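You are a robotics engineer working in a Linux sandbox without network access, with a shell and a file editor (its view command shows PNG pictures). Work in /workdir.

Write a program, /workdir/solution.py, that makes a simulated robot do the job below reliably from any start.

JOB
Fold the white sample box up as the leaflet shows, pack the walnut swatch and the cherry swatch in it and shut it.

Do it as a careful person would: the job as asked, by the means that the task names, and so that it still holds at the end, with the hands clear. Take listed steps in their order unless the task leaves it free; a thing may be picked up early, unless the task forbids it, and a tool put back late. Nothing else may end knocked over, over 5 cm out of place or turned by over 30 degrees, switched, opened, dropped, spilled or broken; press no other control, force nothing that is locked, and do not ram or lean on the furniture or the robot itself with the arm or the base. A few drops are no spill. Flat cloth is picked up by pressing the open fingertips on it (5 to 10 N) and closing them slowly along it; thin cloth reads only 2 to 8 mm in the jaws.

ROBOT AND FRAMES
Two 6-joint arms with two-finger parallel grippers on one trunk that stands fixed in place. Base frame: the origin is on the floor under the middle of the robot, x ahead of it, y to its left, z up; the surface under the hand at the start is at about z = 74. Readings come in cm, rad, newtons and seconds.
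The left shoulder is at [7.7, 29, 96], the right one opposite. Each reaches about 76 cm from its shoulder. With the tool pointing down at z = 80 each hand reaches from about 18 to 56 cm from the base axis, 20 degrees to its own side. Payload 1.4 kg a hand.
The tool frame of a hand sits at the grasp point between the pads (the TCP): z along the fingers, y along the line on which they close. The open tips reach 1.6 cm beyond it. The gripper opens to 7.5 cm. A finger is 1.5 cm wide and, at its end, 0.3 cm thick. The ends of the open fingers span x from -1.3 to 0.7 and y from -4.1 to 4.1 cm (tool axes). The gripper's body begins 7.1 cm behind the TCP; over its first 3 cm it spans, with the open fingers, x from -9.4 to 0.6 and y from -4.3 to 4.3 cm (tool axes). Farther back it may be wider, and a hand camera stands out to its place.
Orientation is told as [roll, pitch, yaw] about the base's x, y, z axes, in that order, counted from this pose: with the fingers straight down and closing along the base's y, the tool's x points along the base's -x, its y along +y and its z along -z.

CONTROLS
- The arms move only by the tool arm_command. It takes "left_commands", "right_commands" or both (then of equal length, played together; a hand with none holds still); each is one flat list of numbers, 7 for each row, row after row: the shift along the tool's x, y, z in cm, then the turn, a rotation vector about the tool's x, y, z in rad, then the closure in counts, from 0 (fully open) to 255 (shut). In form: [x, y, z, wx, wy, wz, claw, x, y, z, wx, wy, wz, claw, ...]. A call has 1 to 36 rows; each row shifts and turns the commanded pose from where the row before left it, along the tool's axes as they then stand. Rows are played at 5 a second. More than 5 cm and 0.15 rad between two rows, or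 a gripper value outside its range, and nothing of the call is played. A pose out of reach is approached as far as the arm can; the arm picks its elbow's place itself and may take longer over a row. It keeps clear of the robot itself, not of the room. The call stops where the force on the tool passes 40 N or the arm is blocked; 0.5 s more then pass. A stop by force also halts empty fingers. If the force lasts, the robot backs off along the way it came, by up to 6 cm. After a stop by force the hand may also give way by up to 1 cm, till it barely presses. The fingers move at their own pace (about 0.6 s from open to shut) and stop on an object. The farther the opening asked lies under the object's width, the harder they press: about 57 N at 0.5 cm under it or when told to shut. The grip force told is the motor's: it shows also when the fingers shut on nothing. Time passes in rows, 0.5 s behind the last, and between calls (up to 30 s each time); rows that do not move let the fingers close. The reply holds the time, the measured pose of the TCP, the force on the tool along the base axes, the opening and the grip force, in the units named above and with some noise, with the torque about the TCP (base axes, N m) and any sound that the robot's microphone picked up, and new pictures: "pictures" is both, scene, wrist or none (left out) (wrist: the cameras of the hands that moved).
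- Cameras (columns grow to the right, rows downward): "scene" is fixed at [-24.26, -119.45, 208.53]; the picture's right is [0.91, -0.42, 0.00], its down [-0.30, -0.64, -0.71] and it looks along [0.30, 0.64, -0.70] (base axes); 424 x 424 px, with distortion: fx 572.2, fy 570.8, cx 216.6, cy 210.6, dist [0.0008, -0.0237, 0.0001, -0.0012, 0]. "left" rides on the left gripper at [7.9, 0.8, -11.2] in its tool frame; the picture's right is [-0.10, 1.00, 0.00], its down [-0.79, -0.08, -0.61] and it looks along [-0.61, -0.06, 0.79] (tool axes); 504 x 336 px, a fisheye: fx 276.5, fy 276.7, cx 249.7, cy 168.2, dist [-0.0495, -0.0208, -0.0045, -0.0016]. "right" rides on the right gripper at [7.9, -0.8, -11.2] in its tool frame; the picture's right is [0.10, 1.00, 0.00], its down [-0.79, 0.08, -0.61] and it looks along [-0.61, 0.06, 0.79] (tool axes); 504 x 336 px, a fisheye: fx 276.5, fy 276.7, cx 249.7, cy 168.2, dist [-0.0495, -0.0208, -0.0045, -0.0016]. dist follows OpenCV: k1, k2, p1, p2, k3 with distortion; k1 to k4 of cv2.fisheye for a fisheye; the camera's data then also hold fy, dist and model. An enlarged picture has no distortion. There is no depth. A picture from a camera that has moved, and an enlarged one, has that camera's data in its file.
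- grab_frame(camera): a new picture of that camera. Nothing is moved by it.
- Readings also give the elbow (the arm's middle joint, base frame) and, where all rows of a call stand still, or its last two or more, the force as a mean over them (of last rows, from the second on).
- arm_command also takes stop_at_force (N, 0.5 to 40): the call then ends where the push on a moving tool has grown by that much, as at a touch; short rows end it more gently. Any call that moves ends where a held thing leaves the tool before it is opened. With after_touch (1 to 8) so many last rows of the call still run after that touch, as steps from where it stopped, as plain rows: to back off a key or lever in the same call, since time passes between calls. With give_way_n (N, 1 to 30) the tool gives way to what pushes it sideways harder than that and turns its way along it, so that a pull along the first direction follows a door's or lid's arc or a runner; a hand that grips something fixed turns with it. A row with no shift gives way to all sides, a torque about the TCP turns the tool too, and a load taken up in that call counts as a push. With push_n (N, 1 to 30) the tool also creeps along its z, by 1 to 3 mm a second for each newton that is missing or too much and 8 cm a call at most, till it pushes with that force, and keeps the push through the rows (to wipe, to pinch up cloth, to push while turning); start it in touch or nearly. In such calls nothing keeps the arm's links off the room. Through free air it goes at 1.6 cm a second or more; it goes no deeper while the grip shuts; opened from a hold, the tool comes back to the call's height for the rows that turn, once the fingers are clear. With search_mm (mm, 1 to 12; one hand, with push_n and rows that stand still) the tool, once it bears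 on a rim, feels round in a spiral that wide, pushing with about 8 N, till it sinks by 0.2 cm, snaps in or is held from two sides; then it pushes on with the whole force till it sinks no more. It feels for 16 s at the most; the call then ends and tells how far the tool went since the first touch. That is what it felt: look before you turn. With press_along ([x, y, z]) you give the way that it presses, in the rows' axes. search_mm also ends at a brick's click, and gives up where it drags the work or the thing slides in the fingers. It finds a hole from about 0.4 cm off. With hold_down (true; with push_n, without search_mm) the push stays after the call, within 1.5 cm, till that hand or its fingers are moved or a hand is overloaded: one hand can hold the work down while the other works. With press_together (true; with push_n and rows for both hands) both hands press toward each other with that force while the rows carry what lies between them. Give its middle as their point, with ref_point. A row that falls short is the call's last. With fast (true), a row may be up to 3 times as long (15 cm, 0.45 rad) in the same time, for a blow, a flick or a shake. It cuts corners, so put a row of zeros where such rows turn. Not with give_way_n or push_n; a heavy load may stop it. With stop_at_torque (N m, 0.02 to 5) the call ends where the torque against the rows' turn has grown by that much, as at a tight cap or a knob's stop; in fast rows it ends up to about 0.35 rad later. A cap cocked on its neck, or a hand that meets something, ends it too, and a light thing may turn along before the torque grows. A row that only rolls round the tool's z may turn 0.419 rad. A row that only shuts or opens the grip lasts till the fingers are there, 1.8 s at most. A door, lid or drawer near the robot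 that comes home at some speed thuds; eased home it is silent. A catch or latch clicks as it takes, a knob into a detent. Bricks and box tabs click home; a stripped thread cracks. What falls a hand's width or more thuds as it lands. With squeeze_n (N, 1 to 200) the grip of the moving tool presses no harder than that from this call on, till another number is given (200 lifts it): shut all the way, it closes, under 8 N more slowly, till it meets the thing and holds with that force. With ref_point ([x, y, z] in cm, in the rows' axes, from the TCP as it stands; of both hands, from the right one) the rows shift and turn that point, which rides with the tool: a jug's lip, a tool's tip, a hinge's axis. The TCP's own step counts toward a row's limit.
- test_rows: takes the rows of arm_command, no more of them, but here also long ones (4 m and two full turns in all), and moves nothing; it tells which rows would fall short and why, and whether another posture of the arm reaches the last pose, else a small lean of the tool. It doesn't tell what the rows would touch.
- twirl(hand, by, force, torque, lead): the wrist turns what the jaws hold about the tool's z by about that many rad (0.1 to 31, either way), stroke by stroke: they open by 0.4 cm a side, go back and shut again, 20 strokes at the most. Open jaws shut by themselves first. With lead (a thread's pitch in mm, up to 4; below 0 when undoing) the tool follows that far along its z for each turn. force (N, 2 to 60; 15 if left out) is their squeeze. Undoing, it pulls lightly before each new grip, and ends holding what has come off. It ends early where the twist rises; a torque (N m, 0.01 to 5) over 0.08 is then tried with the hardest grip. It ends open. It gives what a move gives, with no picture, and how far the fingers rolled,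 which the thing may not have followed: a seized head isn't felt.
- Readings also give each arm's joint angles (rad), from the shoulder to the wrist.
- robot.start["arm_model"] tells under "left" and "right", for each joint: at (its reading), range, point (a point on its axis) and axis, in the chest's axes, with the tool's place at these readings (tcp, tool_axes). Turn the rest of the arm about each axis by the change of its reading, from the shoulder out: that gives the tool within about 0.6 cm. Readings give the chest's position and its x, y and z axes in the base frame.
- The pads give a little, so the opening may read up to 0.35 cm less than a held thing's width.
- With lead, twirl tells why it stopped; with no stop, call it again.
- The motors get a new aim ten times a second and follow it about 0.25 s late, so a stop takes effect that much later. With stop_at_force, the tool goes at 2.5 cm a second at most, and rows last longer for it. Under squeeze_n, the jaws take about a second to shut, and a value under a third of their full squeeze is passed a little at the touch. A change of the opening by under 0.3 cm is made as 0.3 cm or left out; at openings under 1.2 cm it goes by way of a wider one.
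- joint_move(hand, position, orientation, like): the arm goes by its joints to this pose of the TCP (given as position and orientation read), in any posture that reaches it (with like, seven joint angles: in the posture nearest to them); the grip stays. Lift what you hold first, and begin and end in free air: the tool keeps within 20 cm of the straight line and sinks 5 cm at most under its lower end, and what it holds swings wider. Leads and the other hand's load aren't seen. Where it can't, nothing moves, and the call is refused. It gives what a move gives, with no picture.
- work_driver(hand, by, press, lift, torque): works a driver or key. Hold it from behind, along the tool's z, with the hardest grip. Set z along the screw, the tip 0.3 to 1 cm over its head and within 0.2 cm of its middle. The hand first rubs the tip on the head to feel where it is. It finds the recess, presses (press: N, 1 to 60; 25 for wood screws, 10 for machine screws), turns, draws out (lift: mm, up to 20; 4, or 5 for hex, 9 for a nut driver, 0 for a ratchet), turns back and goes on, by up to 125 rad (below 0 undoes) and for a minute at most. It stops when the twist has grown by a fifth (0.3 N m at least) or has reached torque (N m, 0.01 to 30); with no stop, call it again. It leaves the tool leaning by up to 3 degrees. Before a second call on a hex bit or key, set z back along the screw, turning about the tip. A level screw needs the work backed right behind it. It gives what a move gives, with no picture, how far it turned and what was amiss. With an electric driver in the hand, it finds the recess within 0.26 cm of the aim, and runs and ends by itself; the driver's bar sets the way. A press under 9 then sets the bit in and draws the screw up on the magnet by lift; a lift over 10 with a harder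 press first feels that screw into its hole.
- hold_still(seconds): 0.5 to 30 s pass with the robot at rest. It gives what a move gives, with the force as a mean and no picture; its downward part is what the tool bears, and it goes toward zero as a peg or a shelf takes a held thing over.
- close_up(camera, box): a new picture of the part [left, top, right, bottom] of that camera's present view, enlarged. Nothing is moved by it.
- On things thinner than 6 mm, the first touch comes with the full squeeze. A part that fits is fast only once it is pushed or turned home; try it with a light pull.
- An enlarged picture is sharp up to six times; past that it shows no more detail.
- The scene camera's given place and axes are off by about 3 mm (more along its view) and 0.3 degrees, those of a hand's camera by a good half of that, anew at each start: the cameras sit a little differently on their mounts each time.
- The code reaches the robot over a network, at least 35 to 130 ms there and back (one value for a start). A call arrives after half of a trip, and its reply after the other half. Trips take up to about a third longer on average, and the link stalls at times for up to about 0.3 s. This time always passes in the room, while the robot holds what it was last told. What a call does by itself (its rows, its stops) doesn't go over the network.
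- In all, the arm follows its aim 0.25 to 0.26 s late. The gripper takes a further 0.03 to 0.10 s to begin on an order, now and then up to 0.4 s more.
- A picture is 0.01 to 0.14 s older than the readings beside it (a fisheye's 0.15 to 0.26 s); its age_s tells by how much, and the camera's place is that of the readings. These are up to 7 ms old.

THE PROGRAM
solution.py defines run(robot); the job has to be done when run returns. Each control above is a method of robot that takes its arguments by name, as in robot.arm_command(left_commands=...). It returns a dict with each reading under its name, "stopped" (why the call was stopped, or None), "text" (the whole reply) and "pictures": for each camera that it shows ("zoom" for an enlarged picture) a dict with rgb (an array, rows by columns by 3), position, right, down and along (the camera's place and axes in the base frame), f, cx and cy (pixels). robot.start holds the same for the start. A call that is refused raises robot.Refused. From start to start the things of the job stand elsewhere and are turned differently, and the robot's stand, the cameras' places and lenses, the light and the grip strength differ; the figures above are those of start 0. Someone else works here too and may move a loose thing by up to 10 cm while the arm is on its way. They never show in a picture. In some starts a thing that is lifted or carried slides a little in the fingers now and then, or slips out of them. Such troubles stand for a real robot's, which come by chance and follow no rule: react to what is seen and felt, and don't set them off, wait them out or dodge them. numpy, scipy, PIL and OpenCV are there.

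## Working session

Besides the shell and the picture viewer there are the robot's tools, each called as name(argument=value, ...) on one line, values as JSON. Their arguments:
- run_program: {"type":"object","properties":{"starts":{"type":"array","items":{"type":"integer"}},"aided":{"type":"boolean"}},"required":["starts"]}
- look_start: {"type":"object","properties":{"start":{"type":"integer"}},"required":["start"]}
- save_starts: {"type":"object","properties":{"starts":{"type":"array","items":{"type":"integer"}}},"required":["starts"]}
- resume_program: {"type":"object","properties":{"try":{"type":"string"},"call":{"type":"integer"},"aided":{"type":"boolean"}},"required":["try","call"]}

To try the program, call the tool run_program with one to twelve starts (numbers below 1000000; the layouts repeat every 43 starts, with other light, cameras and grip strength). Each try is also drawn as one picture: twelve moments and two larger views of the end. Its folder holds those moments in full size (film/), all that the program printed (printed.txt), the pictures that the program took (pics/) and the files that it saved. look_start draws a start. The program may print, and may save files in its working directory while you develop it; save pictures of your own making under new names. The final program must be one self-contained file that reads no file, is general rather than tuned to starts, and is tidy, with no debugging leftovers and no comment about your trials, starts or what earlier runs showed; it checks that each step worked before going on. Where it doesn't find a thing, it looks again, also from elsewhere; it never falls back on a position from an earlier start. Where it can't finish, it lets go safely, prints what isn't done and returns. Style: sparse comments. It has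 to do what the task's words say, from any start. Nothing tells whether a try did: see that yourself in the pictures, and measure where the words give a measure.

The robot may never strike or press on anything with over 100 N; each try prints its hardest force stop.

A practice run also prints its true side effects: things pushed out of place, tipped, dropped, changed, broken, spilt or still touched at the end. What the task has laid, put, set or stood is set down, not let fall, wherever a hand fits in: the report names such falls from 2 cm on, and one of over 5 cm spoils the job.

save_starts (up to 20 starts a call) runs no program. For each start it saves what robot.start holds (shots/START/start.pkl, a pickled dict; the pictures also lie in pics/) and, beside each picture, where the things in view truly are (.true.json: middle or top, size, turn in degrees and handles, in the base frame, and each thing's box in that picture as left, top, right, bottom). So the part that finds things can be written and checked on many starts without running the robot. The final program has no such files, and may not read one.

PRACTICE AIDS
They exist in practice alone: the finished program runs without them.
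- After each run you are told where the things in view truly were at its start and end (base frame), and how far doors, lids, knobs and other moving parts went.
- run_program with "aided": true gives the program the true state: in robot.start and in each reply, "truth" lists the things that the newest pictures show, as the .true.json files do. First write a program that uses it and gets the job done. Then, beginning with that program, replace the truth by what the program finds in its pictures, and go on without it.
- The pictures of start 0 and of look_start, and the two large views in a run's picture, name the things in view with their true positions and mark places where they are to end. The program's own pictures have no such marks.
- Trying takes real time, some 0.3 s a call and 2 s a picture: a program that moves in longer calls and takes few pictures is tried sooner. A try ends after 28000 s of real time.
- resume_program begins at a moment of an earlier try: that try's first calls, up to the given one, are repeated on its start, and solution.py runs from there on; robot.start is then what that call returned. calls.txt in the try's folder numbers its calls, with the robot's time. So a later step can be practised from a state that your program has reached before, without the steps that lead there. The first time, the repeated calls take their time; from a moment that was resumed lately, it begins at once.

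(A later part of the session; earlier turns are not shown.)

```bash
cd /workdir && cat dev/dbg.py dev/dry.py dev/env.py mk.sh lg.sh
```

```text
import pickle, os, sys, time
np.set_printoptions(precision=2, suppress=True, linewidth=170)
SHORT = {'left side': 'near side', 'right side': 'far side', 'left front ear': 'near front ear', 'right front ear': 'far front ear',
         'left back ear': 'near back ear', 'right back ear': 'far back ear', 'front wall': 'front', 'wall top': 'top', 'inner wall': 'inner',
         'back wall': 'back', 'lid': 'lid', 'lid flap': 'tuck', 'left lid wing': 'near wing', 'right lid wing': 'far wing'}
ABBR = {n: ''.join(w[0] for w in n.split()).upper() if ' ' in n else n for n in NAMES}
def truth(rep): return {t['name'].replace('white sample box ', ''): t for t in rep.get('truth', [])}
def true_angles(rep): return {SHORT[n]: t['now'] for n, t in truth(rep).items() if n in SHORT}
class Counted:
    def __init__(s, robot, n=0): s.r = robot; s.n = n; s.start = robot.start; s.Refused = robot.Refused
    def __getattr__(s, k):
        f = getattr(s.r, k)
        def g(*a, **kw):
            s.n += 1; rep = f(*a, **kw)
            if k == 'arm_command':
                odd = [l for l in rep['text'].split('\n') if not l.startswith(('time_s', 'left_', 'right_', 'chest', 'left joints', 'right joints', 'stops so far'))]
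                if odd: log('   !!', ' | '.join(odd)[:300])
            return rep
        return g
def log(*a):
    with open('log.txt', 'a') as f: print(*a, file=f)
def local(c, p): s = c.box.shape(); return s.R[0].T @ (p - s.t[0])
def st(c, tag='', arm=None, point=TIP):
    t = truth(c.reply).get('white sample box'); T = true_angles(c.reply)
    a = ' '.join('%s=%.0f' % (ABBR[k], T[k]) for k in NAMES if k in T and abs(T[k]) > 1.5)
    s = ''
    if arm: s = '%s %s w%.2f F%s' % (arm.hand[0], local(c, arm.where(point)).round(1), arm.width, np.round(c.box.shape().R[0].T @ arm.force).astype(int))
    log('#%d' % c.robot.n, tag, s, a, t and (*t['centre'], t['yaw'], t['tilt']))
def cheat(c, angles=True):
    """Take the box state from the truth."""
    T = truth(c.reply); t = T['white sample box']
    c.box.x[:2] = t['centre'][:2]
    if abs(deg(c.box.x[5]) - t['yaw']) > 0.6: c.box.x[5] = rad(t['yaw'])
    if angles:
        for k, v in true_angles(c.reply).items(): c.box.x[6 + NAMES.index(k)] = rad(v)
def draw(c, view, name=None):
    im = view.rgb[..., ::-1].copy(); shape = c.box.shape()
    idx, face, P, uv, n = view.across(shape, *shape.seen(view.eye))
    good = dict(zip(*view.matched)) if hasattr(view, 'matched') else {}
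    for i, p in zip(idx, uv): cv2.circle(im, tuple(int(v * 16) for v in p), 14, (0, 200, 0) if good.get(i) else (0, 0, 255), -1, cv2.LINE_AA, 4)
    if name: cv2.imwrite(name, im)
    return im
def keep(c, name):
    r = c.robot; c.robot = None; c.n = r.n
    pickle.dump(c.__dict__ | {'arms': {h: a.__dict__ | {'holding': a.holding and tuple(a.holding)} for h, a in c.arms.items()}, 'box': {k: v for k, v in c.box.__dict__.items() if k != 'arms'}}, open('state_%d.pkl' % r.n, 'wb'))
    c.robot = r; log('KEEP', name, 'call', r.n)
def restore(path, robot=None, cls=None):
    d = pickle.load(open(path, 'rb')); cls = cls or Cell
    c = cls.__new__(cls); c.__dict__.update(d); c.arms = {}
    for h, v in d['arms'].items(): a = Arm.__new__(Arm); a.__dict__.update(Arm(pickle.load(open('/workdir/shots/11/start.pkl', 'rb')), h).__dict__ if 'links' not in v else {}); a.__dict__.update({k: x for k, x in v.items() if k != 'range' or 'links' in v}); c.arms[h] = a; a.holding = a.holding and Step(*a.holding)
    c.box = Tracker.__new__(Tracker); c.box.__dict__.update(d['box']); c.box.arms = c.arms
    if robot: c.robot = Counted(robot, d['n']); c.take(robot.start)
    return c
def side_shot(c, P, r=8):
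    pic = c.scene; M = np.array([pic['right'], pic['down'], pic['along']]); q = M @ (P - pic['position'])
    u, v, w = pic['f'] * q[0] / q[2] + pic['cx'], pic['f'] * q[1] / q[2] + pic['cy'], r * pic['f'] / q[2]
    c.robot.close_up(camera='scene', box=[int(max(0, u - w)), int(max(0, v - w)), int(min(424, u + w)), int(min(424, v + w))])
def begin(robot, cls=None):
    c = (cls or Cell)(Counted(robot)); c.scene = {k: v for k, v in robot.start['pictures']['scene'].items() if k != 'rgb'}
    cheat(c); return c
def park(c, arm):
    c.travel(arm, arm.ik(np.array([28, 46 * arm.side, 92.]), down(0)))
def calibrate(c):
    S = c.box.shape()
    for h in HANDS:
        arm = c.arms[h]; park(c, c.other(arm))
        for u, v, z, yaw, lean, to in ((2, 4, 16, 0, 15, 0), (-2, -4, 10, -90, 20, -90), (-6, 6, 8, 50, 25, 0), (0, 2, 12, -45, 0, 0)):
            s = arm.side
            q = arm.ik(S.at('base', u, v * s, z), down(yaw * s, lean, to * s))
            if arm.margin(q) < 0.05 or c.room(arm, q, None, c.other_balls(arm)) < 1: log('skip'); continue
            c.travel(arm, q, wait=2); t = time.time(); sh = c.look(arm)
            log(h, '%.2f' % sh, c.box.x[:3], deg(c.box.x[5]).round(2), deg(arm.offset), '%.1fs' % (time.time() - t))
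# kinematic dry run of solution.py:  python3 - START|RUNDIR/state.pkl < dev/dry.py
import sys, os, runpy, pickle, json, glob, numpy as np
os.makedirs('/tmp/dry', exist_ok=True); os.chdir('/tmp/dry')
if os.path.exists('log.txt'): os.remove('log.txt')
G = runpy.run_path('/workdir/solution.py'); globals().update({k: G[k] for k in ('Arm', 'rv', 'down', 'Rotation', 'read_pose', 'restore')})
class Fake:
    class Refused(Exception): pass
    def __init__(s, arg):
        if arg.isdigit():
            s.start = pickle.load(open(f'/workdir/shots/{arg}/start.pkl', 'rb'))
            d = json.load(open(glob.glob(f'/workdir/shots/{arg}/pics/*scene.true.json')[0])); s.start['truth'] = d if isinstance(d, list) else d['things']
            s.arms = {h: Arm(s.start, h) for h in ('left', 'right')}
        else:
            c = restore('/workdir/runs/' + arg); s.start = c.reply; s.arms = c.arms
        s.rep = dict(s.start); s.pose = {h: a.aim_pose for h, a in s.arms.items()}; s.q = {h: a.aim for h, a in s.arms.items()}
    def arm_command(s, **k):
        s.rep = dict(s.rep, stopped=None, text='')
        for h, a in s.arms.items():
            rows = np.reshape(k.get(h + '_commands', []), (-1, 7)); p, R = s.pose[h]
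            assert len(rows) <= 36
            for r in rows:
                assert np.linalg.norm(r[:3]) <= 5 and np.linalg.norm(r[3:6]) <= 0.15 and 0 <= r[6] <= 255, r
                p, R = p + R @ r[:3], R @ rv(r[3:6]); s.q[h] = a.ik(p, R)
                if a.margin(s.q[h] + a.offset) < 0: s.rep['text'] = 'LIMIT %s %s' % (h, s.q[h].round(2))
                s.rep[h + '_gripper_width'] = 7.5 * (1 - r[6] / 255)
            s.pose[h] = p, R; j = np.zeros(7); j[a.joints] = s.q[h]
            s.rep[h + '_joint angles'] = j; s.rep[h + '_position'] = p; s.rep[h + '_orientation'] = Rotation.from_matrix(R @ down()).as_euler('xyz')
        s.rep['text'] = s.rep['text'] or 'time_s'
        return s.rep
    def joint_move(s, **k): return s.rep
    def hold_still(s, **k): return s.rep
    def close_up(s, camera, box):
        p, R = s.pose.get(camera, s.pose['left'])
        return {'pictures': {'zoom': dict(rgb=np.full((504, 504, 3), 99, np.uint8), f=117., cx=252, cy=252, position=p + R @ [7.9, 0, -11.2], right=R @ [0, 1, 0], down=R @ [-.79, 0, -.613], along=R @ [-.613, 0, .79])}}
try: G['run'](Fake(sys.argv[1]))
finally:
    L = open('log.txt').read().split('\n') if os.path.exists('log.txt') else []
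    print(len(L), 'lines;', *[l for l in L if 'LIMIT' in l or 'margin' in l][:8], sep='\n')
import glob, json
for f in sorted(glob.glob('/workdir/src/[0-8]*.py')) + ['/workdir/dev/dbg.py']: exec(compile(open(f).read(), f, 'exec'))
from mont import mont
def loadpic(png):
    d=json.load(open(png[:-4]+'.json')); d={k:(np.array(v) if isinstance(v,list) else v) for k,v in d.items()}
    d['rgb']=cv2.imread(png)[...,::-1].copy(); return d
def truths(s):
    d=json.load(open(glob.glob(f'/workdir/shots/{s}/pics/*scene.true.json')[0])); d=d if isinstance(d,list) else d['things']
    return {t['name']:t for t in d}
def unfish(pic, f=117.):
    K=np.array([[pic['f'],0,pic['cx']],[0,pic['fy'],pic['cy']],[0,0,1.]]); P=np.array([[f,0,252],[0,f,252],[0,0,1.]])
    m=cv2.fisheye.initUndistortRectifyMap(K,np.array(pic['dist'],float),np.eye(3),P,(504,504),cv2.CV_32FC1)
    return dict(pic,rgb=cv2.remap(pic['rgb'],*m,cv2.INTER_LINEAR),f=f,cx=252,cy=252)
cat src/[0-8]*.py dev/dbg.py "$@" > solution.py
cat $(ls -d runs/* | tail -1)/log.txt | sed -E "s/, 74.[12]//; s/ (FS|FFE|FBE|NS|NFE|NBE|front|top|inner)=(8[6-9]|9[0-2])//g" | cut -c1-200
```

```bash
cd /workdir && grep -l "click\|squeeze_n=12" dev/e*.py; cat dev/e21.py dev/e22.py dev/e23.py dev/e32.py dev/e33.py; cat dev/tasks.py; ls view | head -50; ls runs | tail -12
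```

```text
def run(robot):
    c = restore('/workdir/runs/038_start11/state_277.pkl', robot, Dev); st(c, 'start')
    arm, steps = c.prepare(t_raise(c.box.shape())); S = c.box.shape(); B = S.R[0]; v = B[:, 1]; u = B[:, 0]
    def lift():
        T = true_angles(c.reply); return rad(T['front']) * 9.72 + rad(T['top']) * 5.02 + rad(T['inner']) * 4.34
    def trial(tag, mk, N, press, hs=(0, 0.2, 0.4, 0.7, 1.1, 1.6, 2.2)):
        at = S.at('base', 0, -17.88, 0)
        first = mk(at - 0.8 * v, ZERO)
        c.reach(arm, first.raised(2.5), wait=0); c.go(arm, [first.raised(0.7)], wait=1); c.settle(arm, arm.solve(first.raised(0.7))[0])
        c.go(arm, [mk(at - 0.8 * v, -press * Z), mk(at + 0.3 * v, 2 * v - press * Z), mk(at, N * v - press * Z)], pace=2, wait=1)
        p0 = arm.where(first.point); l0 = lift(); R = arm.fk(arm.q)[1]
        log(tag, 'N', N, 'press', press, local(c, p0), 'lean %.1f' % deg(np.arcsin(R[:, 2] @ v)), 'F', np.round(B.T @ arm.force))
        out = []
        for h in hs:
            c.go(arm, [mk(at + h * Z + h * h / 19 * v, N * v + min(h, 2.2) * Z)], pace=2)
            p = arm.where(first.point) - p0
            out.append('%.2f/%.2f(%.1f)' % (p[2], lift() - l0, p @ v))
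            if p[2] - lift() + l0 > 0.6 and not DRY: break
        log('    tip/edge', *out)
        c.go(arm, [mk(at + 2 * Z + 0.2 * v, ZERO), mk(at - 1 * v + 2.5 * Z, ZERO)], pace=3); st(c, 'after')
    hand = Across(S, 'front', 0, -1, 0)
    def pad(lean, w): return lambda at, F: hand.step(hand.OUTER, at, w, -lean, F)
    def edge(lean, w): return lambda at, F: Step(at, down(bearing(-v), lean, bearing(v)), TIP + 0.55 * U, w, F)
    for tag, mk, N, press in (('pad4', pad(4, 7.5), 7, 8), ('pad8', pad(8, 7.5), 7, 8), ('pad4', pad(4, 7.5), 4, 6), ('edge0', edge(0, 3), 6, 8), ('edge-5', edge(-5, 3), 6, 8), ('edge5', edge(5, 3), 6, 8)):
        trial(tag, mk, N, press)
        if true_angles(c.reply)['front'] > 3: break
def run(robot):
    c = restore('/workdir/runs/038_start11/state_277.pkl', robot, Dev); st(c, 'start')
    arm, steps = c.prepare(t_raise(c.box.shape())); S = c.box.shape(); B = S.R[0]; v = B[:, 1]; u = B[:, 0]
    o = c.other(arm); c.go(o, [o.holding._replace(force=o.holding.force - 5 * v)], pace=2)
    hand = Across(S, 'front', 0, -1, 0)
    def trial(tag, mk, N, degs):
        def step(d, N, press=0, away=0):
            bend = min(d / 2.2, 9); at = on_inner(S, 0, d - 0.97 * bend, bend, bend, 0)[0]
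            return mk(at - away * v, min(d / 6, 3) * hand.ray(d + 90) - N * hand.ray(d) + (min(d, 2) - press) * Z, d)
        first = step(0, 0, 0, 0.7)
        c.reach(arm, first.raised(2.5), wait=0); c.go(arm, [first.raised(0.7)], wait=1); c.settle(arm, arm.solve(first.raised(0.7))[0])
        c.go(arm, [step(0, 0, 4, 0.7), step(0, N, 4), step(0, N, 9)], pace=2, wait=1)
        def rel():
            T = true_angles(c.reply); F = S.folded({k: T[k] for k in FRONT})
            return F.axes('inner').T @ (arm.where(first.point) - F.at('inner', 0, -17.88, 0)), [T[k] for k in FRONT]
        r0 = rel()[0]; log(tag, N, r0)
        for d in degs:
            c.go(arm, [step(d, N)], pace=2); r, T = rel()
            log('   %d slip %.2f in %.2f' % (d, (r - r0)[2], (r - r0)[1]), np.round(T), 'tip', local(c, arm.where(first.point)).round(1), 'F', np.round(B.T @ arm.force), truth(c.reply)['white sample box']['centre'])
            if (r - r0)[2] > 0.6 and not DRY: break
        c.go(arm, [step(d, 0, 0, 0.3), step(15, 0, 0, 1.5)], pace=3, wait=2); st(c, 'after')
    def pad(lean, w): return lambda at, F, d: hand.step(hand.OUTER, at, w, -lean, F)
    for tag, mk, N in (('pad4', pad(4, 7.5), 11), ('pad4', pad(4, 7.5), 13)):
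        trial(tag, mk, N, (0, 3, 6, 9, 12, 15, 18, 21, 24, 27, 30, 34, 38, 42))
        if true_angles(c.reply)['front'] > 3: break
    c.sync(); keep(c, 'pried')
def run(robot):
    c = restore('/workdir/runs/046_start11/state_325.pkl', robot, Dev); st(c, 'start')
    S = c.box.shape(); arm = c.arms['right']; c.watch = FRONT
    R = down(90 + deg(c.box.x[5]))
    top = lambda h, F: Step(S.at('base', 0, -7.85, 5.2 + h), R, TIP, OPEN, -F * Z)
    c.reach(arm, top(2.5, 0), wait=1); c.go(arm, [top(0.6, 0)], wait=1); c.settle(arm, arm.solve(top(0.6, 0))[0])
    for F in (4, 10, 18, 28):
        c.go(arm, [top(0, F)], pace=1.5, wait=2); st(c, 'press %d' % F, arm)
    c.go(arm, [top(0, 0), top(3, 0)], pace=3, wait=1); st(c, 'released', arm); c.sync(); keep(c, 'seated')
    c.place(37, -10, 0); keep(c, 'placed')
    c.do_nip('far wing'); assert c.box.angle('far wing') > 8
    c.do_sweep('far wing'); keep(c, 'far wing')
def run(robot):
    c = restore('/workdir/runs/060_start11/state_568.pkl', robot, Dev); c.verbose = 1
    c.do_shut(); keep(c, 'shut')
def run(robot):
    c = Cell(Counted(robot)); t0 = time.time()
    views = []
    for x, y, z, yaw, lean in ((27, 30, 99, 0, 12), (30, 26, 104, -12, 38), (35, 34, 96, -85, 8), (35, 14, 96, 70, 8)):
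        for arm in sorted(c.arms.values(), key=lambda a: -a.side * a.where()[1]):
            s = arm.side
            q = arm.ik(np.array([x, s * y, z * 1.]), down(s * yaw, lean, s * yaw))
            if y < 20:
                c.travel(c.other(arm), c.other(arm).ik(np.array([30, -s * 42, 93.]), down(0)))
            log(arm.hand, '%.2f %.1f' % (arm.margin(q), c.room(arm, q, None, c.other_balls(arm))))
            c.travel(arm, q, wait=2)
            pic = c.robot.close_up(camera=arm.hand, box=WIDE)['pictures']['zoom']
            views.append((arm.hand, pic, {k: v for k, v in c.reply.items() if k != 'pictures'}))
    for arm in c.arms.values(): c.travel(arm, arm.ik(np.array([30, arm.side * 45, 93.]), down(0)))
    scene = c.robot.close_up(camera='scene', box=[0, 0, 424, 424])
    pickle.dump((views, scene), open('survey.pkl', 'wb')); log('time', time.time() - t0)
ALONG = {'inner': (-2.4, -1.2, 0, 1.2, 2.4), 'side': (-5.5, -3, 0, 3, 5.5), 'wing': (19.3, 21, 22.8, 24.5), 'tuck': (-5.5, -3, 0, 3, 5.5)}
def t_nip(S, name):
    al = ALONG[name.split()[-1]]
    return Task(S, lambda s, *o: nip(s, name, *o), product(al, (1, -1), (-28, -14, 0, 14, 28)), [name], liking=lambda a, b, p: -abs(p) / 40 - abs(a - np.mean(al)) / 50)
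def t_sweep(S, name, limit=180):
    s = 1 if 'far' in name else -1
    if 'side' in name: holds = pressing(S, [('base', s * u, v) for u in (-5, -1.5) for v in (-6, -3, 0, 3, 6)], 25)
    elif 'wing' in name: holds = pressing(S, [('lid', s * u, v) for u in (-5, -1.5) for v in (17, 19.5, 22, 25)], 20)
    else: holds = pressing(S, [('lid', u, v) for u in (-4.5, 0, 4.5) for v in (16, 18)], 20)
    return Task(S, lambda sh, *o: sweep(sh, name, limit, *o), product(ALONG[name.split()[-1]], (1, -1), (-28, -14, 0, 14, 28), ((0, 0), (12, 12), (12, 32))), [name], holds, liking=lambda a, b, p, l: -abs(p) / 60 + l[0] / 40)
def t_ear(S, name):
    e = 1 if 'back' in name else -1; side = name.split()[0] + ' side'
    opts = [(1, p) for p in (5, 15, 24)] + [(-1, p) for p in (18, 25, 32)]
    return Task(S, lambda sh, *o: fold_ear(sh, name, *o), opts, [name, side], pressing(S, [('base', u, -e * v) for u in (-4, 0, 4) for v in (2, 6, 10)], 16),
                liking=lambda b, p: 0.2 * b - abs(p - 20) / 100)
FRONT = ['front', 'top', 'inner']
def t_raise(S):
    return Task(S, raise_front, product((-2.2, 0, 2.2), (1, -1), (-28, -14, 0, 14, 28)), FRONT, leaning(S, [('base', 0, v) for v in (3, 5.5)], 25, S.R[0, :, 1]), liking=lambda a, b, p: -abs(p) / 60 - abs(a) / 20)
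def t_roll(S):
    return Task(S, roll_front, product((-2.2, 0, 2.2), (1, -1), (-28, -14, 0, 14, 28)), FRONT + ['near front ear', 'far front ear'], leaning(S, [('base', 0, v) for v in (3, 5.5)], 25, S.R[0, :, 1]), liking=lambda a, b, p: -abs(p) / 60 - abs(a) / 20)
LIDDED = ['lid', 'tuck', 'back']
def in_base(S): return leaning(S, [('base', u, v) for u in (-4, 0, 4) for v in (-2, 1.5)], 14, S.R[0, :, 1] * -1)
def t_lift(S):
    return Task(S, lift_lid, product(('near wing', 'far wing'), (1, -1), (0, 8, 16)), ['near wing', 'far wing'], in_base(S))
def t_swing(S):
    return Task(S, swing_lid, product((-3, 0, 3), range(-90, 91, 30), (48, 55), [False]), LIDDED, in_base(S), liking=lambda a, y, l, h: l / 50 - abs(a) / 20)
def t_shut(S):
    return Task(S, swing_lid, product((-3, 0, 3), range(-90, 91, 30), (48, 55), [True]), LIDDED, liking=lambda a, y, l, h: l / 50 - abs(a) / 20)
def t_carry(S, middle, yaw, u):
    goal = S.at('base', u, 1.2, CARD + 0.85)
    return Task(S, lambda s, *o: carry(middle, yaw, goal, bearing(S.R[0, :, 1]), *o), product((0, 180), (-24, -12, 0, 12, 24, 36), (0, 180)), liking=lambda b, p, f: -abs(p) / 30)

def t_tuck(S):
    return Task(S, tuck_in, product((-3, 0, 3), (1, -1), (-28, -14, 0, 14, 28)), FRONT + LIDDED, liking=lambda a, b, p: -abs(p) / 40 - abs(a) / 10)
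a.png
all.png
b.png
o.png
sv14.png
sv38.png
057_start11
058_start11
059_start11
060_start11
061_start11
062_start11
063_start1
063_start14
063_start3
063_start34
063_start38
063_start9
```

View /workdir/start0/pics/000_scene.png

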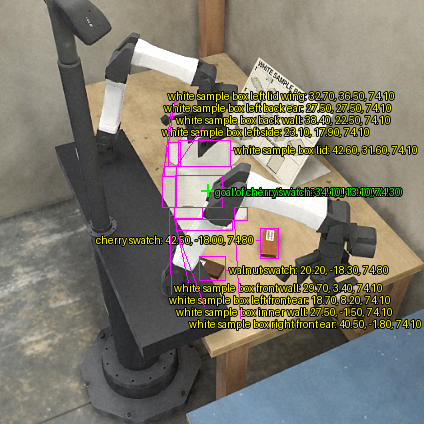

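```bash
cd /workdir && for i in 24 25 26 27 28 29 30 31; do echo "--- e$i"; cat dev/e$i.py; done; for r in 046 049 050; do echo == $r; cat runs/${r}_start11/log.txt | grep -v "^    " | cut -c1-220 | head -40; done
```

```text
--- e24
def aim_cam(c, arm, target, dist, az, el):
    """Put the camera at a distance from a target, looking along a heading az, el degrees down."""
    d = np.cos(rad(el)) * heading(az) - np.sin(rad(el)) * Z
    R = down(az, 90 - el - 37.7, az)
    return Step(target - dist * d, R, np.array([7.9, 0.8 * arm.side, -11.2]), OPEN)
def run(robot):
    c = restore('/workdir/runs/046_start11/state_325.pkl', robot, Dev); st(c, 'start')
    S = c.box.shape(); arm = c.arms['left']
    for u, el, az, dist in ((-5.3, 60, -90, 23.5), (3.7, 40, -75, 20), (-3.7, 45, -120, 21)):
        s = aim_cam(c, arm, S.at('base', u, -7.3, 0.3), dist, az, el); q = arm.solve(s)[0]
        log(arm.margin(q), c.room(arm, q), S.gap(arm.balls(q, OPEN)))
        if arm.margin(q) < 0.02 or S.gap(arm.balls(q, OPEN)) < 0.3: continue
        c.reach(arm, s, wait=3); c.robot.close_up(camera='left', box=[202, 118, 302, 218])
--- e25
def run(robot):
    c = restore('/workdir/runs/046_start11/state_325.pkl', robot, Dev)
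    def show(tag, arm):
        T = true_angles(c.reply); a = [T[k] for k in FRONT]
        log('#%d' % c.robot.n, tag, local(c, arm.where()).round(1), 'w%.2f' % arm.width, np.round(arm.force), a, '%.1f' % sum(a), truth(c.reply)['white sample box']['centre'][:2])
        return a[1] > 82
    S = c.box.shape(); arm = c.arms['right']; hand = Across(S, 'front', 0, -1, 14)
    def mid(z, w, F=0): return hand.step(0, hand.on(z, 90, -0.4), w, 0, -F * Z)
    c.go(arm, [mid(5.5, 3.5), mid(1.3, 3.5)], pace=2, wait=1); c.settle(arm, arm.solve(mid(1.3, 3.5))[0]); show('in', arm)
    for sq, F in ((6, 0), (6, 8), (12, 0), (12, 14), (25, 0), (25, 26), (6, 10)):
        c.play({arm: [(arm.solve(mid(1.3, 1.0, F))[1], 0)]}, pace=1.5, wait=4, squeeze_n=sq)
        if show('S%d F%d' % (sq, F), arm): break
        if F: c.go(arm, [mid(1.3, 2.0), mid(1.3, 2.0)], wait=1); show('  open', arm)
    c.go(arm, [mid(1.3, 3.5)], wait=1, squeeze_n=200); c.go(arm, [mid(6.5, 3.5)], wait=1); show('out', arm); keep(c, 'x')
--- e26
def run(robot):
    c = restore('/workdir/runs/049_start11/state_340.pkl', robot, Dev)
    def show(tag, arm):
        T = true_angles(c.reply); a = [T[k] for k in FRONT + ['far side', 'near side']]
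        log('#%d' % c.robot.n, tag, local(c, arm.where()).round(1), 'w%.2f' % arm.width, np.round(arm.force), a, truth(c.reply)['white sample box']['centre'][:2])
    c.box.may_have_moved(0.5, 1); c.sync(); arm = c.arms['right']; log('look', c.look(arm), c.box.x[:2])
    S = c.box.shape(); hand = Across(S, 'front', 0, -1, 14)
    def top(h, F=0): return hand.step(0, hand.on(4.95 + h, 90, -0.6), 0.0, 0, -F * Z)
    c.go(arm, [top(1.5), top(0.7)], pace=2, wait=2); c.settle(arm, arm.solve(top(0.7))[0], 0.15); show('over', arm)
    for F in (5, 10, 16, 24, 30):
        c.go(arm, [top(0, F)], pace=1.5, wait=2); show('F%d' % F, arm)
    c.go(arm, [top(0), top(3)], pace=3, wait=1); show('out', arm); c.sync(); keep(c, 'seated')
    c.place(37, -10, 0); st(c); keep(c, 'placed')
    c.do_nip('far wing'); assert c.box.angle('far wing') > 8
    c.do_sweep('far wing'); keep(c, 'far wing')
--- e27
def run(robot):
    c = restore('/workdir/runs/051_start11/state_438.pkl', robot, Dev)
    c.place(42.5, -9, -2); keep(c, 'placed')
    c.do_nip('near wing'); assert c.box.angle('near wing') > 8
    c.do_sweep('near wing'); keep(c, 'near wing')
    c.do_nip('tuck'); assert c.box.angle('tuck') > 8
    c.do_sweep('tuck'); keep(c, 'tuck')
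--- e28
def run(robot):
    c = restore('/workdir/runs/052_start11/state_521.pkl', robot, Dev); c.verbose = 1
    c.known = {'walnut swatch': {'centre': [37.3, -25.7, 74.8], 'yaw': -38}, 'cherry swatch': {'centre': [58.8, -20.7, 74.8], 'yaw': 63}}
    c.do_lift(); keep(c, 'l'); assert c.box.angle('back') > 10; c.do_swing(); keep(c, 'lifted'); assert c.box.angle('back') > 30
    c.do_pack('cherry swatch', 3.7); c.do_pack('walnut swatch', -3.7); keep(c, 'packed')
    c.do_shut(); keep(c, 'shut')
--- e29
def run(robot):
    c = restore('/workdir/runs/055_start11/state_572.pkl', robot, Dev); c.verbose = 1
    log(robot.start['text'][-600:])
    for a in c.arms.values(): a.aim, a.aim_pose = a.reading, read_pose(robot.start, a.hand); a.claw = 255
    arm = c.arms['left']; c.resume(arm); st(c, 'now', arm)
    p, R = arm.fk(arm.q)[:2]
    c.play({arm: [(arm.ik(p + 6 * Z, R), None)]}, pace=2, wait=3); st(c, 'up', arm)
    for i in range(2): c.take(c.robot.hold_still(seconds=4)); st(c, 'wait', arm)
    c.park(arm); c.park(c.arms['right']); st(c, 'parked')
--- e30
def run(robot):
    c = restore('/workdir/runs/057_start11/state_421.pkl', robot, Dev); c.verbose = 0
    c.known = {'walnut swatch': {'centre': [37.3, -25.7, 74.8], 'yaw': -38}, 'cherry swatch': {'centre': [58.8, -20.7, 74.8], 'yaw': 63}}
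    c.do_nip('near wing'); assert c.box.angle('near wing') > 8
    c.do_sweep('near wing', 141); keep(c, 'near wing')
    c.do_nip('tuck'); assert c.box.angle('tuck') > 8
    c.do_sweep('tuck', 163); keep(c, 'tuck')
    c.do_lift(); assert c.box.angle('back') > 10; c.do_swing(); keep(c, 'lifted'); assert c.box.angle('back') > 25
    c.do_pack('cherry swatch', 3.7); c.do_pack('walnut swatch', -3.7); keep(c, 'packed'); c.verbose = 1
    c.do_shut(); keep(c, 'shut')
--- e31
def run(robot):
    c = restore('/workdir/runs/059_start11/state_518.pkl', robot, Dev); c.verbose = 0
    c.known = {'walnut swatch': {'centre': [37.3, -25.7, 74.8], 'yaw': -38}, 'cherry swatch': {'centre': [58.8, -20.7, 74.8], 'yaw': 63}}
    c.do_lift(); assert c.box.angle('back') > 8; c.do_swing(); keep(c, 'lifted'); assert c.box.angle('back') > 25
    c.do_pack('cherry swatch', 3.7); c.do_pack('walnut swatch', -3.7); keep(c, 'packed'); c.verbose = 1
    c.do_shut(); keep(c, 'shut')
== 046
#277 start  FS=84 FFE=90 FBE=91 NS=90 NFE=91 NBE=89 (39.2, 6.2, 74.1, -1.0, 0)
  plan right (-2.4, -1, 14) merit 0.06 None look 0.80 [39.    5.68] -1.9
#283 shut r [ -3.1 -13.4   0. ] w4.56 F[ 0  0 22] FS=84 FFE=90 FBE=91 NS=90 NFE=91 NBE=89 (39.2, 6.0, 74.2, -1.0, 0)
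#284 up r [ -3.  -13.2   0.4] w4.13 F[ 0 -2 20] top=5 inner=34 FS=84 FFE=90 FBE=91 NS=90 NFE=91 NBE=89 (39.2, 6.0, 74.2, -1.0, 0)
#285 nip done  inner=12 FS=84 FFE=90 FBE=91 NS=90 NFE=91 NBE=89 (39.2, 6.0, 74.2, -1.0, 0)
KEEP pried call 285
  plan right (0, -1, 0) merit 0.77 (array([0., 6., 0.]), 41, 14) look 0.73 [38.85  5.55] -1.8
#305 raise done  front=47 top=38 inner=18 FS=84 FFE=89 FBE=91 NS=90 NFE=91 NBE=89 (39.2, 6.0, 74.1, -1.0, 0)
KEEP raised call 305
  plan right (0, -1, 14) merit 1.18 (array([-0.,  5.,  0.]), -41, -24) look 0.63 [39.01  5.6 ] -1.9
#321 pinched r [ 0.4 -6.9  0.5] w2.38 F[0 0 0] front=89 top=92 inner=68 FS=90 FFE=90 FBE=91 NS=90 NFE=90 NBE=89 (39.2, 6.0, 74.1, -1.0, 0)
#322 pinched 35 r [ 0.2 -7.6  0.5] w0.86 F[0 2 0] front=90 top=70 inner=110 FS=88 FFE=90 FBE=91 NS=90 NFE=90 NBE=89 (39.2, 6.0, 74.1, -1.0, 0)
#323 opened r [ 0.2 -7.6  0.5] w3.46 F[0 0 0] front=90 top=70 inner=109 FS=88 FFE=90 FBE=91 NS=90 NFE=90 NBE=89 (39.2, 6.0, 74.1, -1.0, 0)
#325 roll done  front=90 top=70 inner=109 FS=88 FFE=90 FBE=91 NS=90 NFE=90 NBE=89 (39.1, 5.9, 74.1, -1.0, 0)
KEEP rolled call 325
== 049
#327 in [ 0.4 -7.8  1.5] w3.46 [-1. -1. -0.] [89.8, 69.7, 108.6] 268.1 [39.1, 5.9]
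#328 S6 F0 [ 0.4 -7.8  1.6] w1.36 [-0.  0. -1.] [89.8, 69.7, 108.6] 268.1 [39.1, 5.9]
#329 S6 F8 [ 0.2 -7.6  1.6] w0.90 [-0.  0.  6.] [90.0, 70.3, 109.8] 270.1 [39.1, 5.9]
#330   open [ 0.2 -7.8  1.4] w2.02 [ 0. -1.  0.] [88.5, 70.0, 95.2] 253.7 [39.0, 5.4]
#331 S12 F0 [ 0.3 -7.7  1.6] w0.85 [-1. -0.  0.] [90.0, 70.4, 109.8] 270.2 [39.1, 6.0]
#332 S12 F14 [ 0.3 -7.6  1.6] w0.91 [ 1.  1. 13.] [89.8, 74.6, 105.7] 270.1 [39.0, 5.9]
#333   open [-0.2 -8.2  1. ] w2.02 [ 1.  0. -1.] [89.6, 74.7, 104.1] 268.4 [39.0, 5.9]
#334 S25 F0 [-0.  -8.   1.2] w0.86 [0. 1. 1.] [90.0, 75.4, 104.9] 270.3 [39.0, 5.6]
#335 S25 F26 [-0.2 -7.9  1.1] w0.86 [-0. -0. 23.] [90.0, 75.6, 104.8] 270.4 [39.0, 5.6]
#336   open [-0.4 -8.4  0.5] w1.95 [ 0. -0. -1.] [89.6, 76.2, 102.6] 268.4 [39.0, 5.6]
#337 S6 F10 [-0.3 -8.3  0.5] w0.86 [ 0. -0.  6.] [90.4, 77.1, 103.4] 270.9 [39.0, 5.3]
#338   open [-0.2 -8.4  0.8] w1.97 [-0. -0. -1.] [89.6, 77.0, 101.9] 268.5 [39.0, 5.4]
#340 out [ 0.4 -8.   6.1] w3.47 [-0. -0. -1.] [89.6, 77.0, 101.9] 268.5 [39.0, 5.4]
KEEP x call 340
== 050
look 0.7272727272727273 [39.03  5.15]
#346 over [ 0.7 -7.5  6.2] w0.00 [ 1.  1. -1.] [89.6, 77.0, 101.9, 88.7, 89.7] [39.0, 5.4]
#347 F5 [ 0.1 -7.7  5.2] w0.00 [-0. -1.  4.] [89.5, 79.0, 99.9, 88.7, 89.7] [39.0, 5.4]
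   !! heard: click, click
#348 F10 [ 0.1 -7.8  5.1] w0.00 [-0.  0.  8.] [89.5, 80.6, 98.4, 88.7, 89.7] [39.0, 5.4]
#349 F16 [ 0.1 -7.7  5. ] w0.00 [-1. -1. 15.] [89.5, 80.7, 98.3, 88.7, 89.7] [39.0, 5.4]
#350 F24 [ 0.1 -7.7  4.9] w0.00 [ 0. -0. 22.] [89.6, 88.0, 91.2, 89.1, 89.7] [39.0, 5.4]
#351 F30 [-0.1 -7.6  4.7] w0.00 [ 0.  1. 27.] [89.7, 90.9, 88.3, 89.3, 89.7] [39.0, 5.4]
#352 out [ 0.1 -7.8  7.4] w0.00 [ 0. -0. -0.] [89.4, 91.0, 88.2, 89.3, 89.7] [39.0, 5.4]
KEEP seated call 352
  slid [ 36.72 -10.24] -0.8
  view 0.69 [36.48 -7.69] -2.9 [36.9, -6.4] -3.0
  slid [36.98 -9.77] -2.9
  view 0.71 [37.02 -9.06] -2.4 [37.3, -8.1] -3.0
#375   front=89 top=91 inner=88 FS=89 FBE=90 NS=90 NFE=90 NBE=88 (37.3, -8.1, 74.1, -3.0, 0)
KEEP placed call 375
  plan left (21, 1, -14) merit 0.11 None look 0.89 [36.73 -8.57] -3.1
#382 shut l [ 9.2 20.7  0.4] w4.42 F[ 0  1 27] front=89 top=91 FS=89 FBE=90 NS=90 NFE=90 NBE=88 (37.6, -8.1, 74.2, -3.0, 0)
#383 up l [ 9.4 20.6  0.4] w3.50 F[ 3  0 21] front=89 top=91 FS=89 FBE=90 FW=40 NS=90 NFE=90 NBE=88 (37.6, -8.1, 74.2, -3.0, 0)
#384 nip done  front=89 top=91 inner=88 FS=89 FBE=90 FW=16 NFE=90 NBE=88 (37.4, -8.3, 74.2, -2.0, 0)
  plan left (24.5, -1, 0, 12) merit 0.30 (array([-5., 17.,  0.]), 147, 14) look 0.97 [36.63 -8.73] -2.8
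#411 sweep done  top=91 inner=88 FS=89 FBE=90 FW=75 NS=90 NFE=90 NBE=88 (37.4, -8.3, 74.2, -2.0, 0)
KEEP far wing call 411
```

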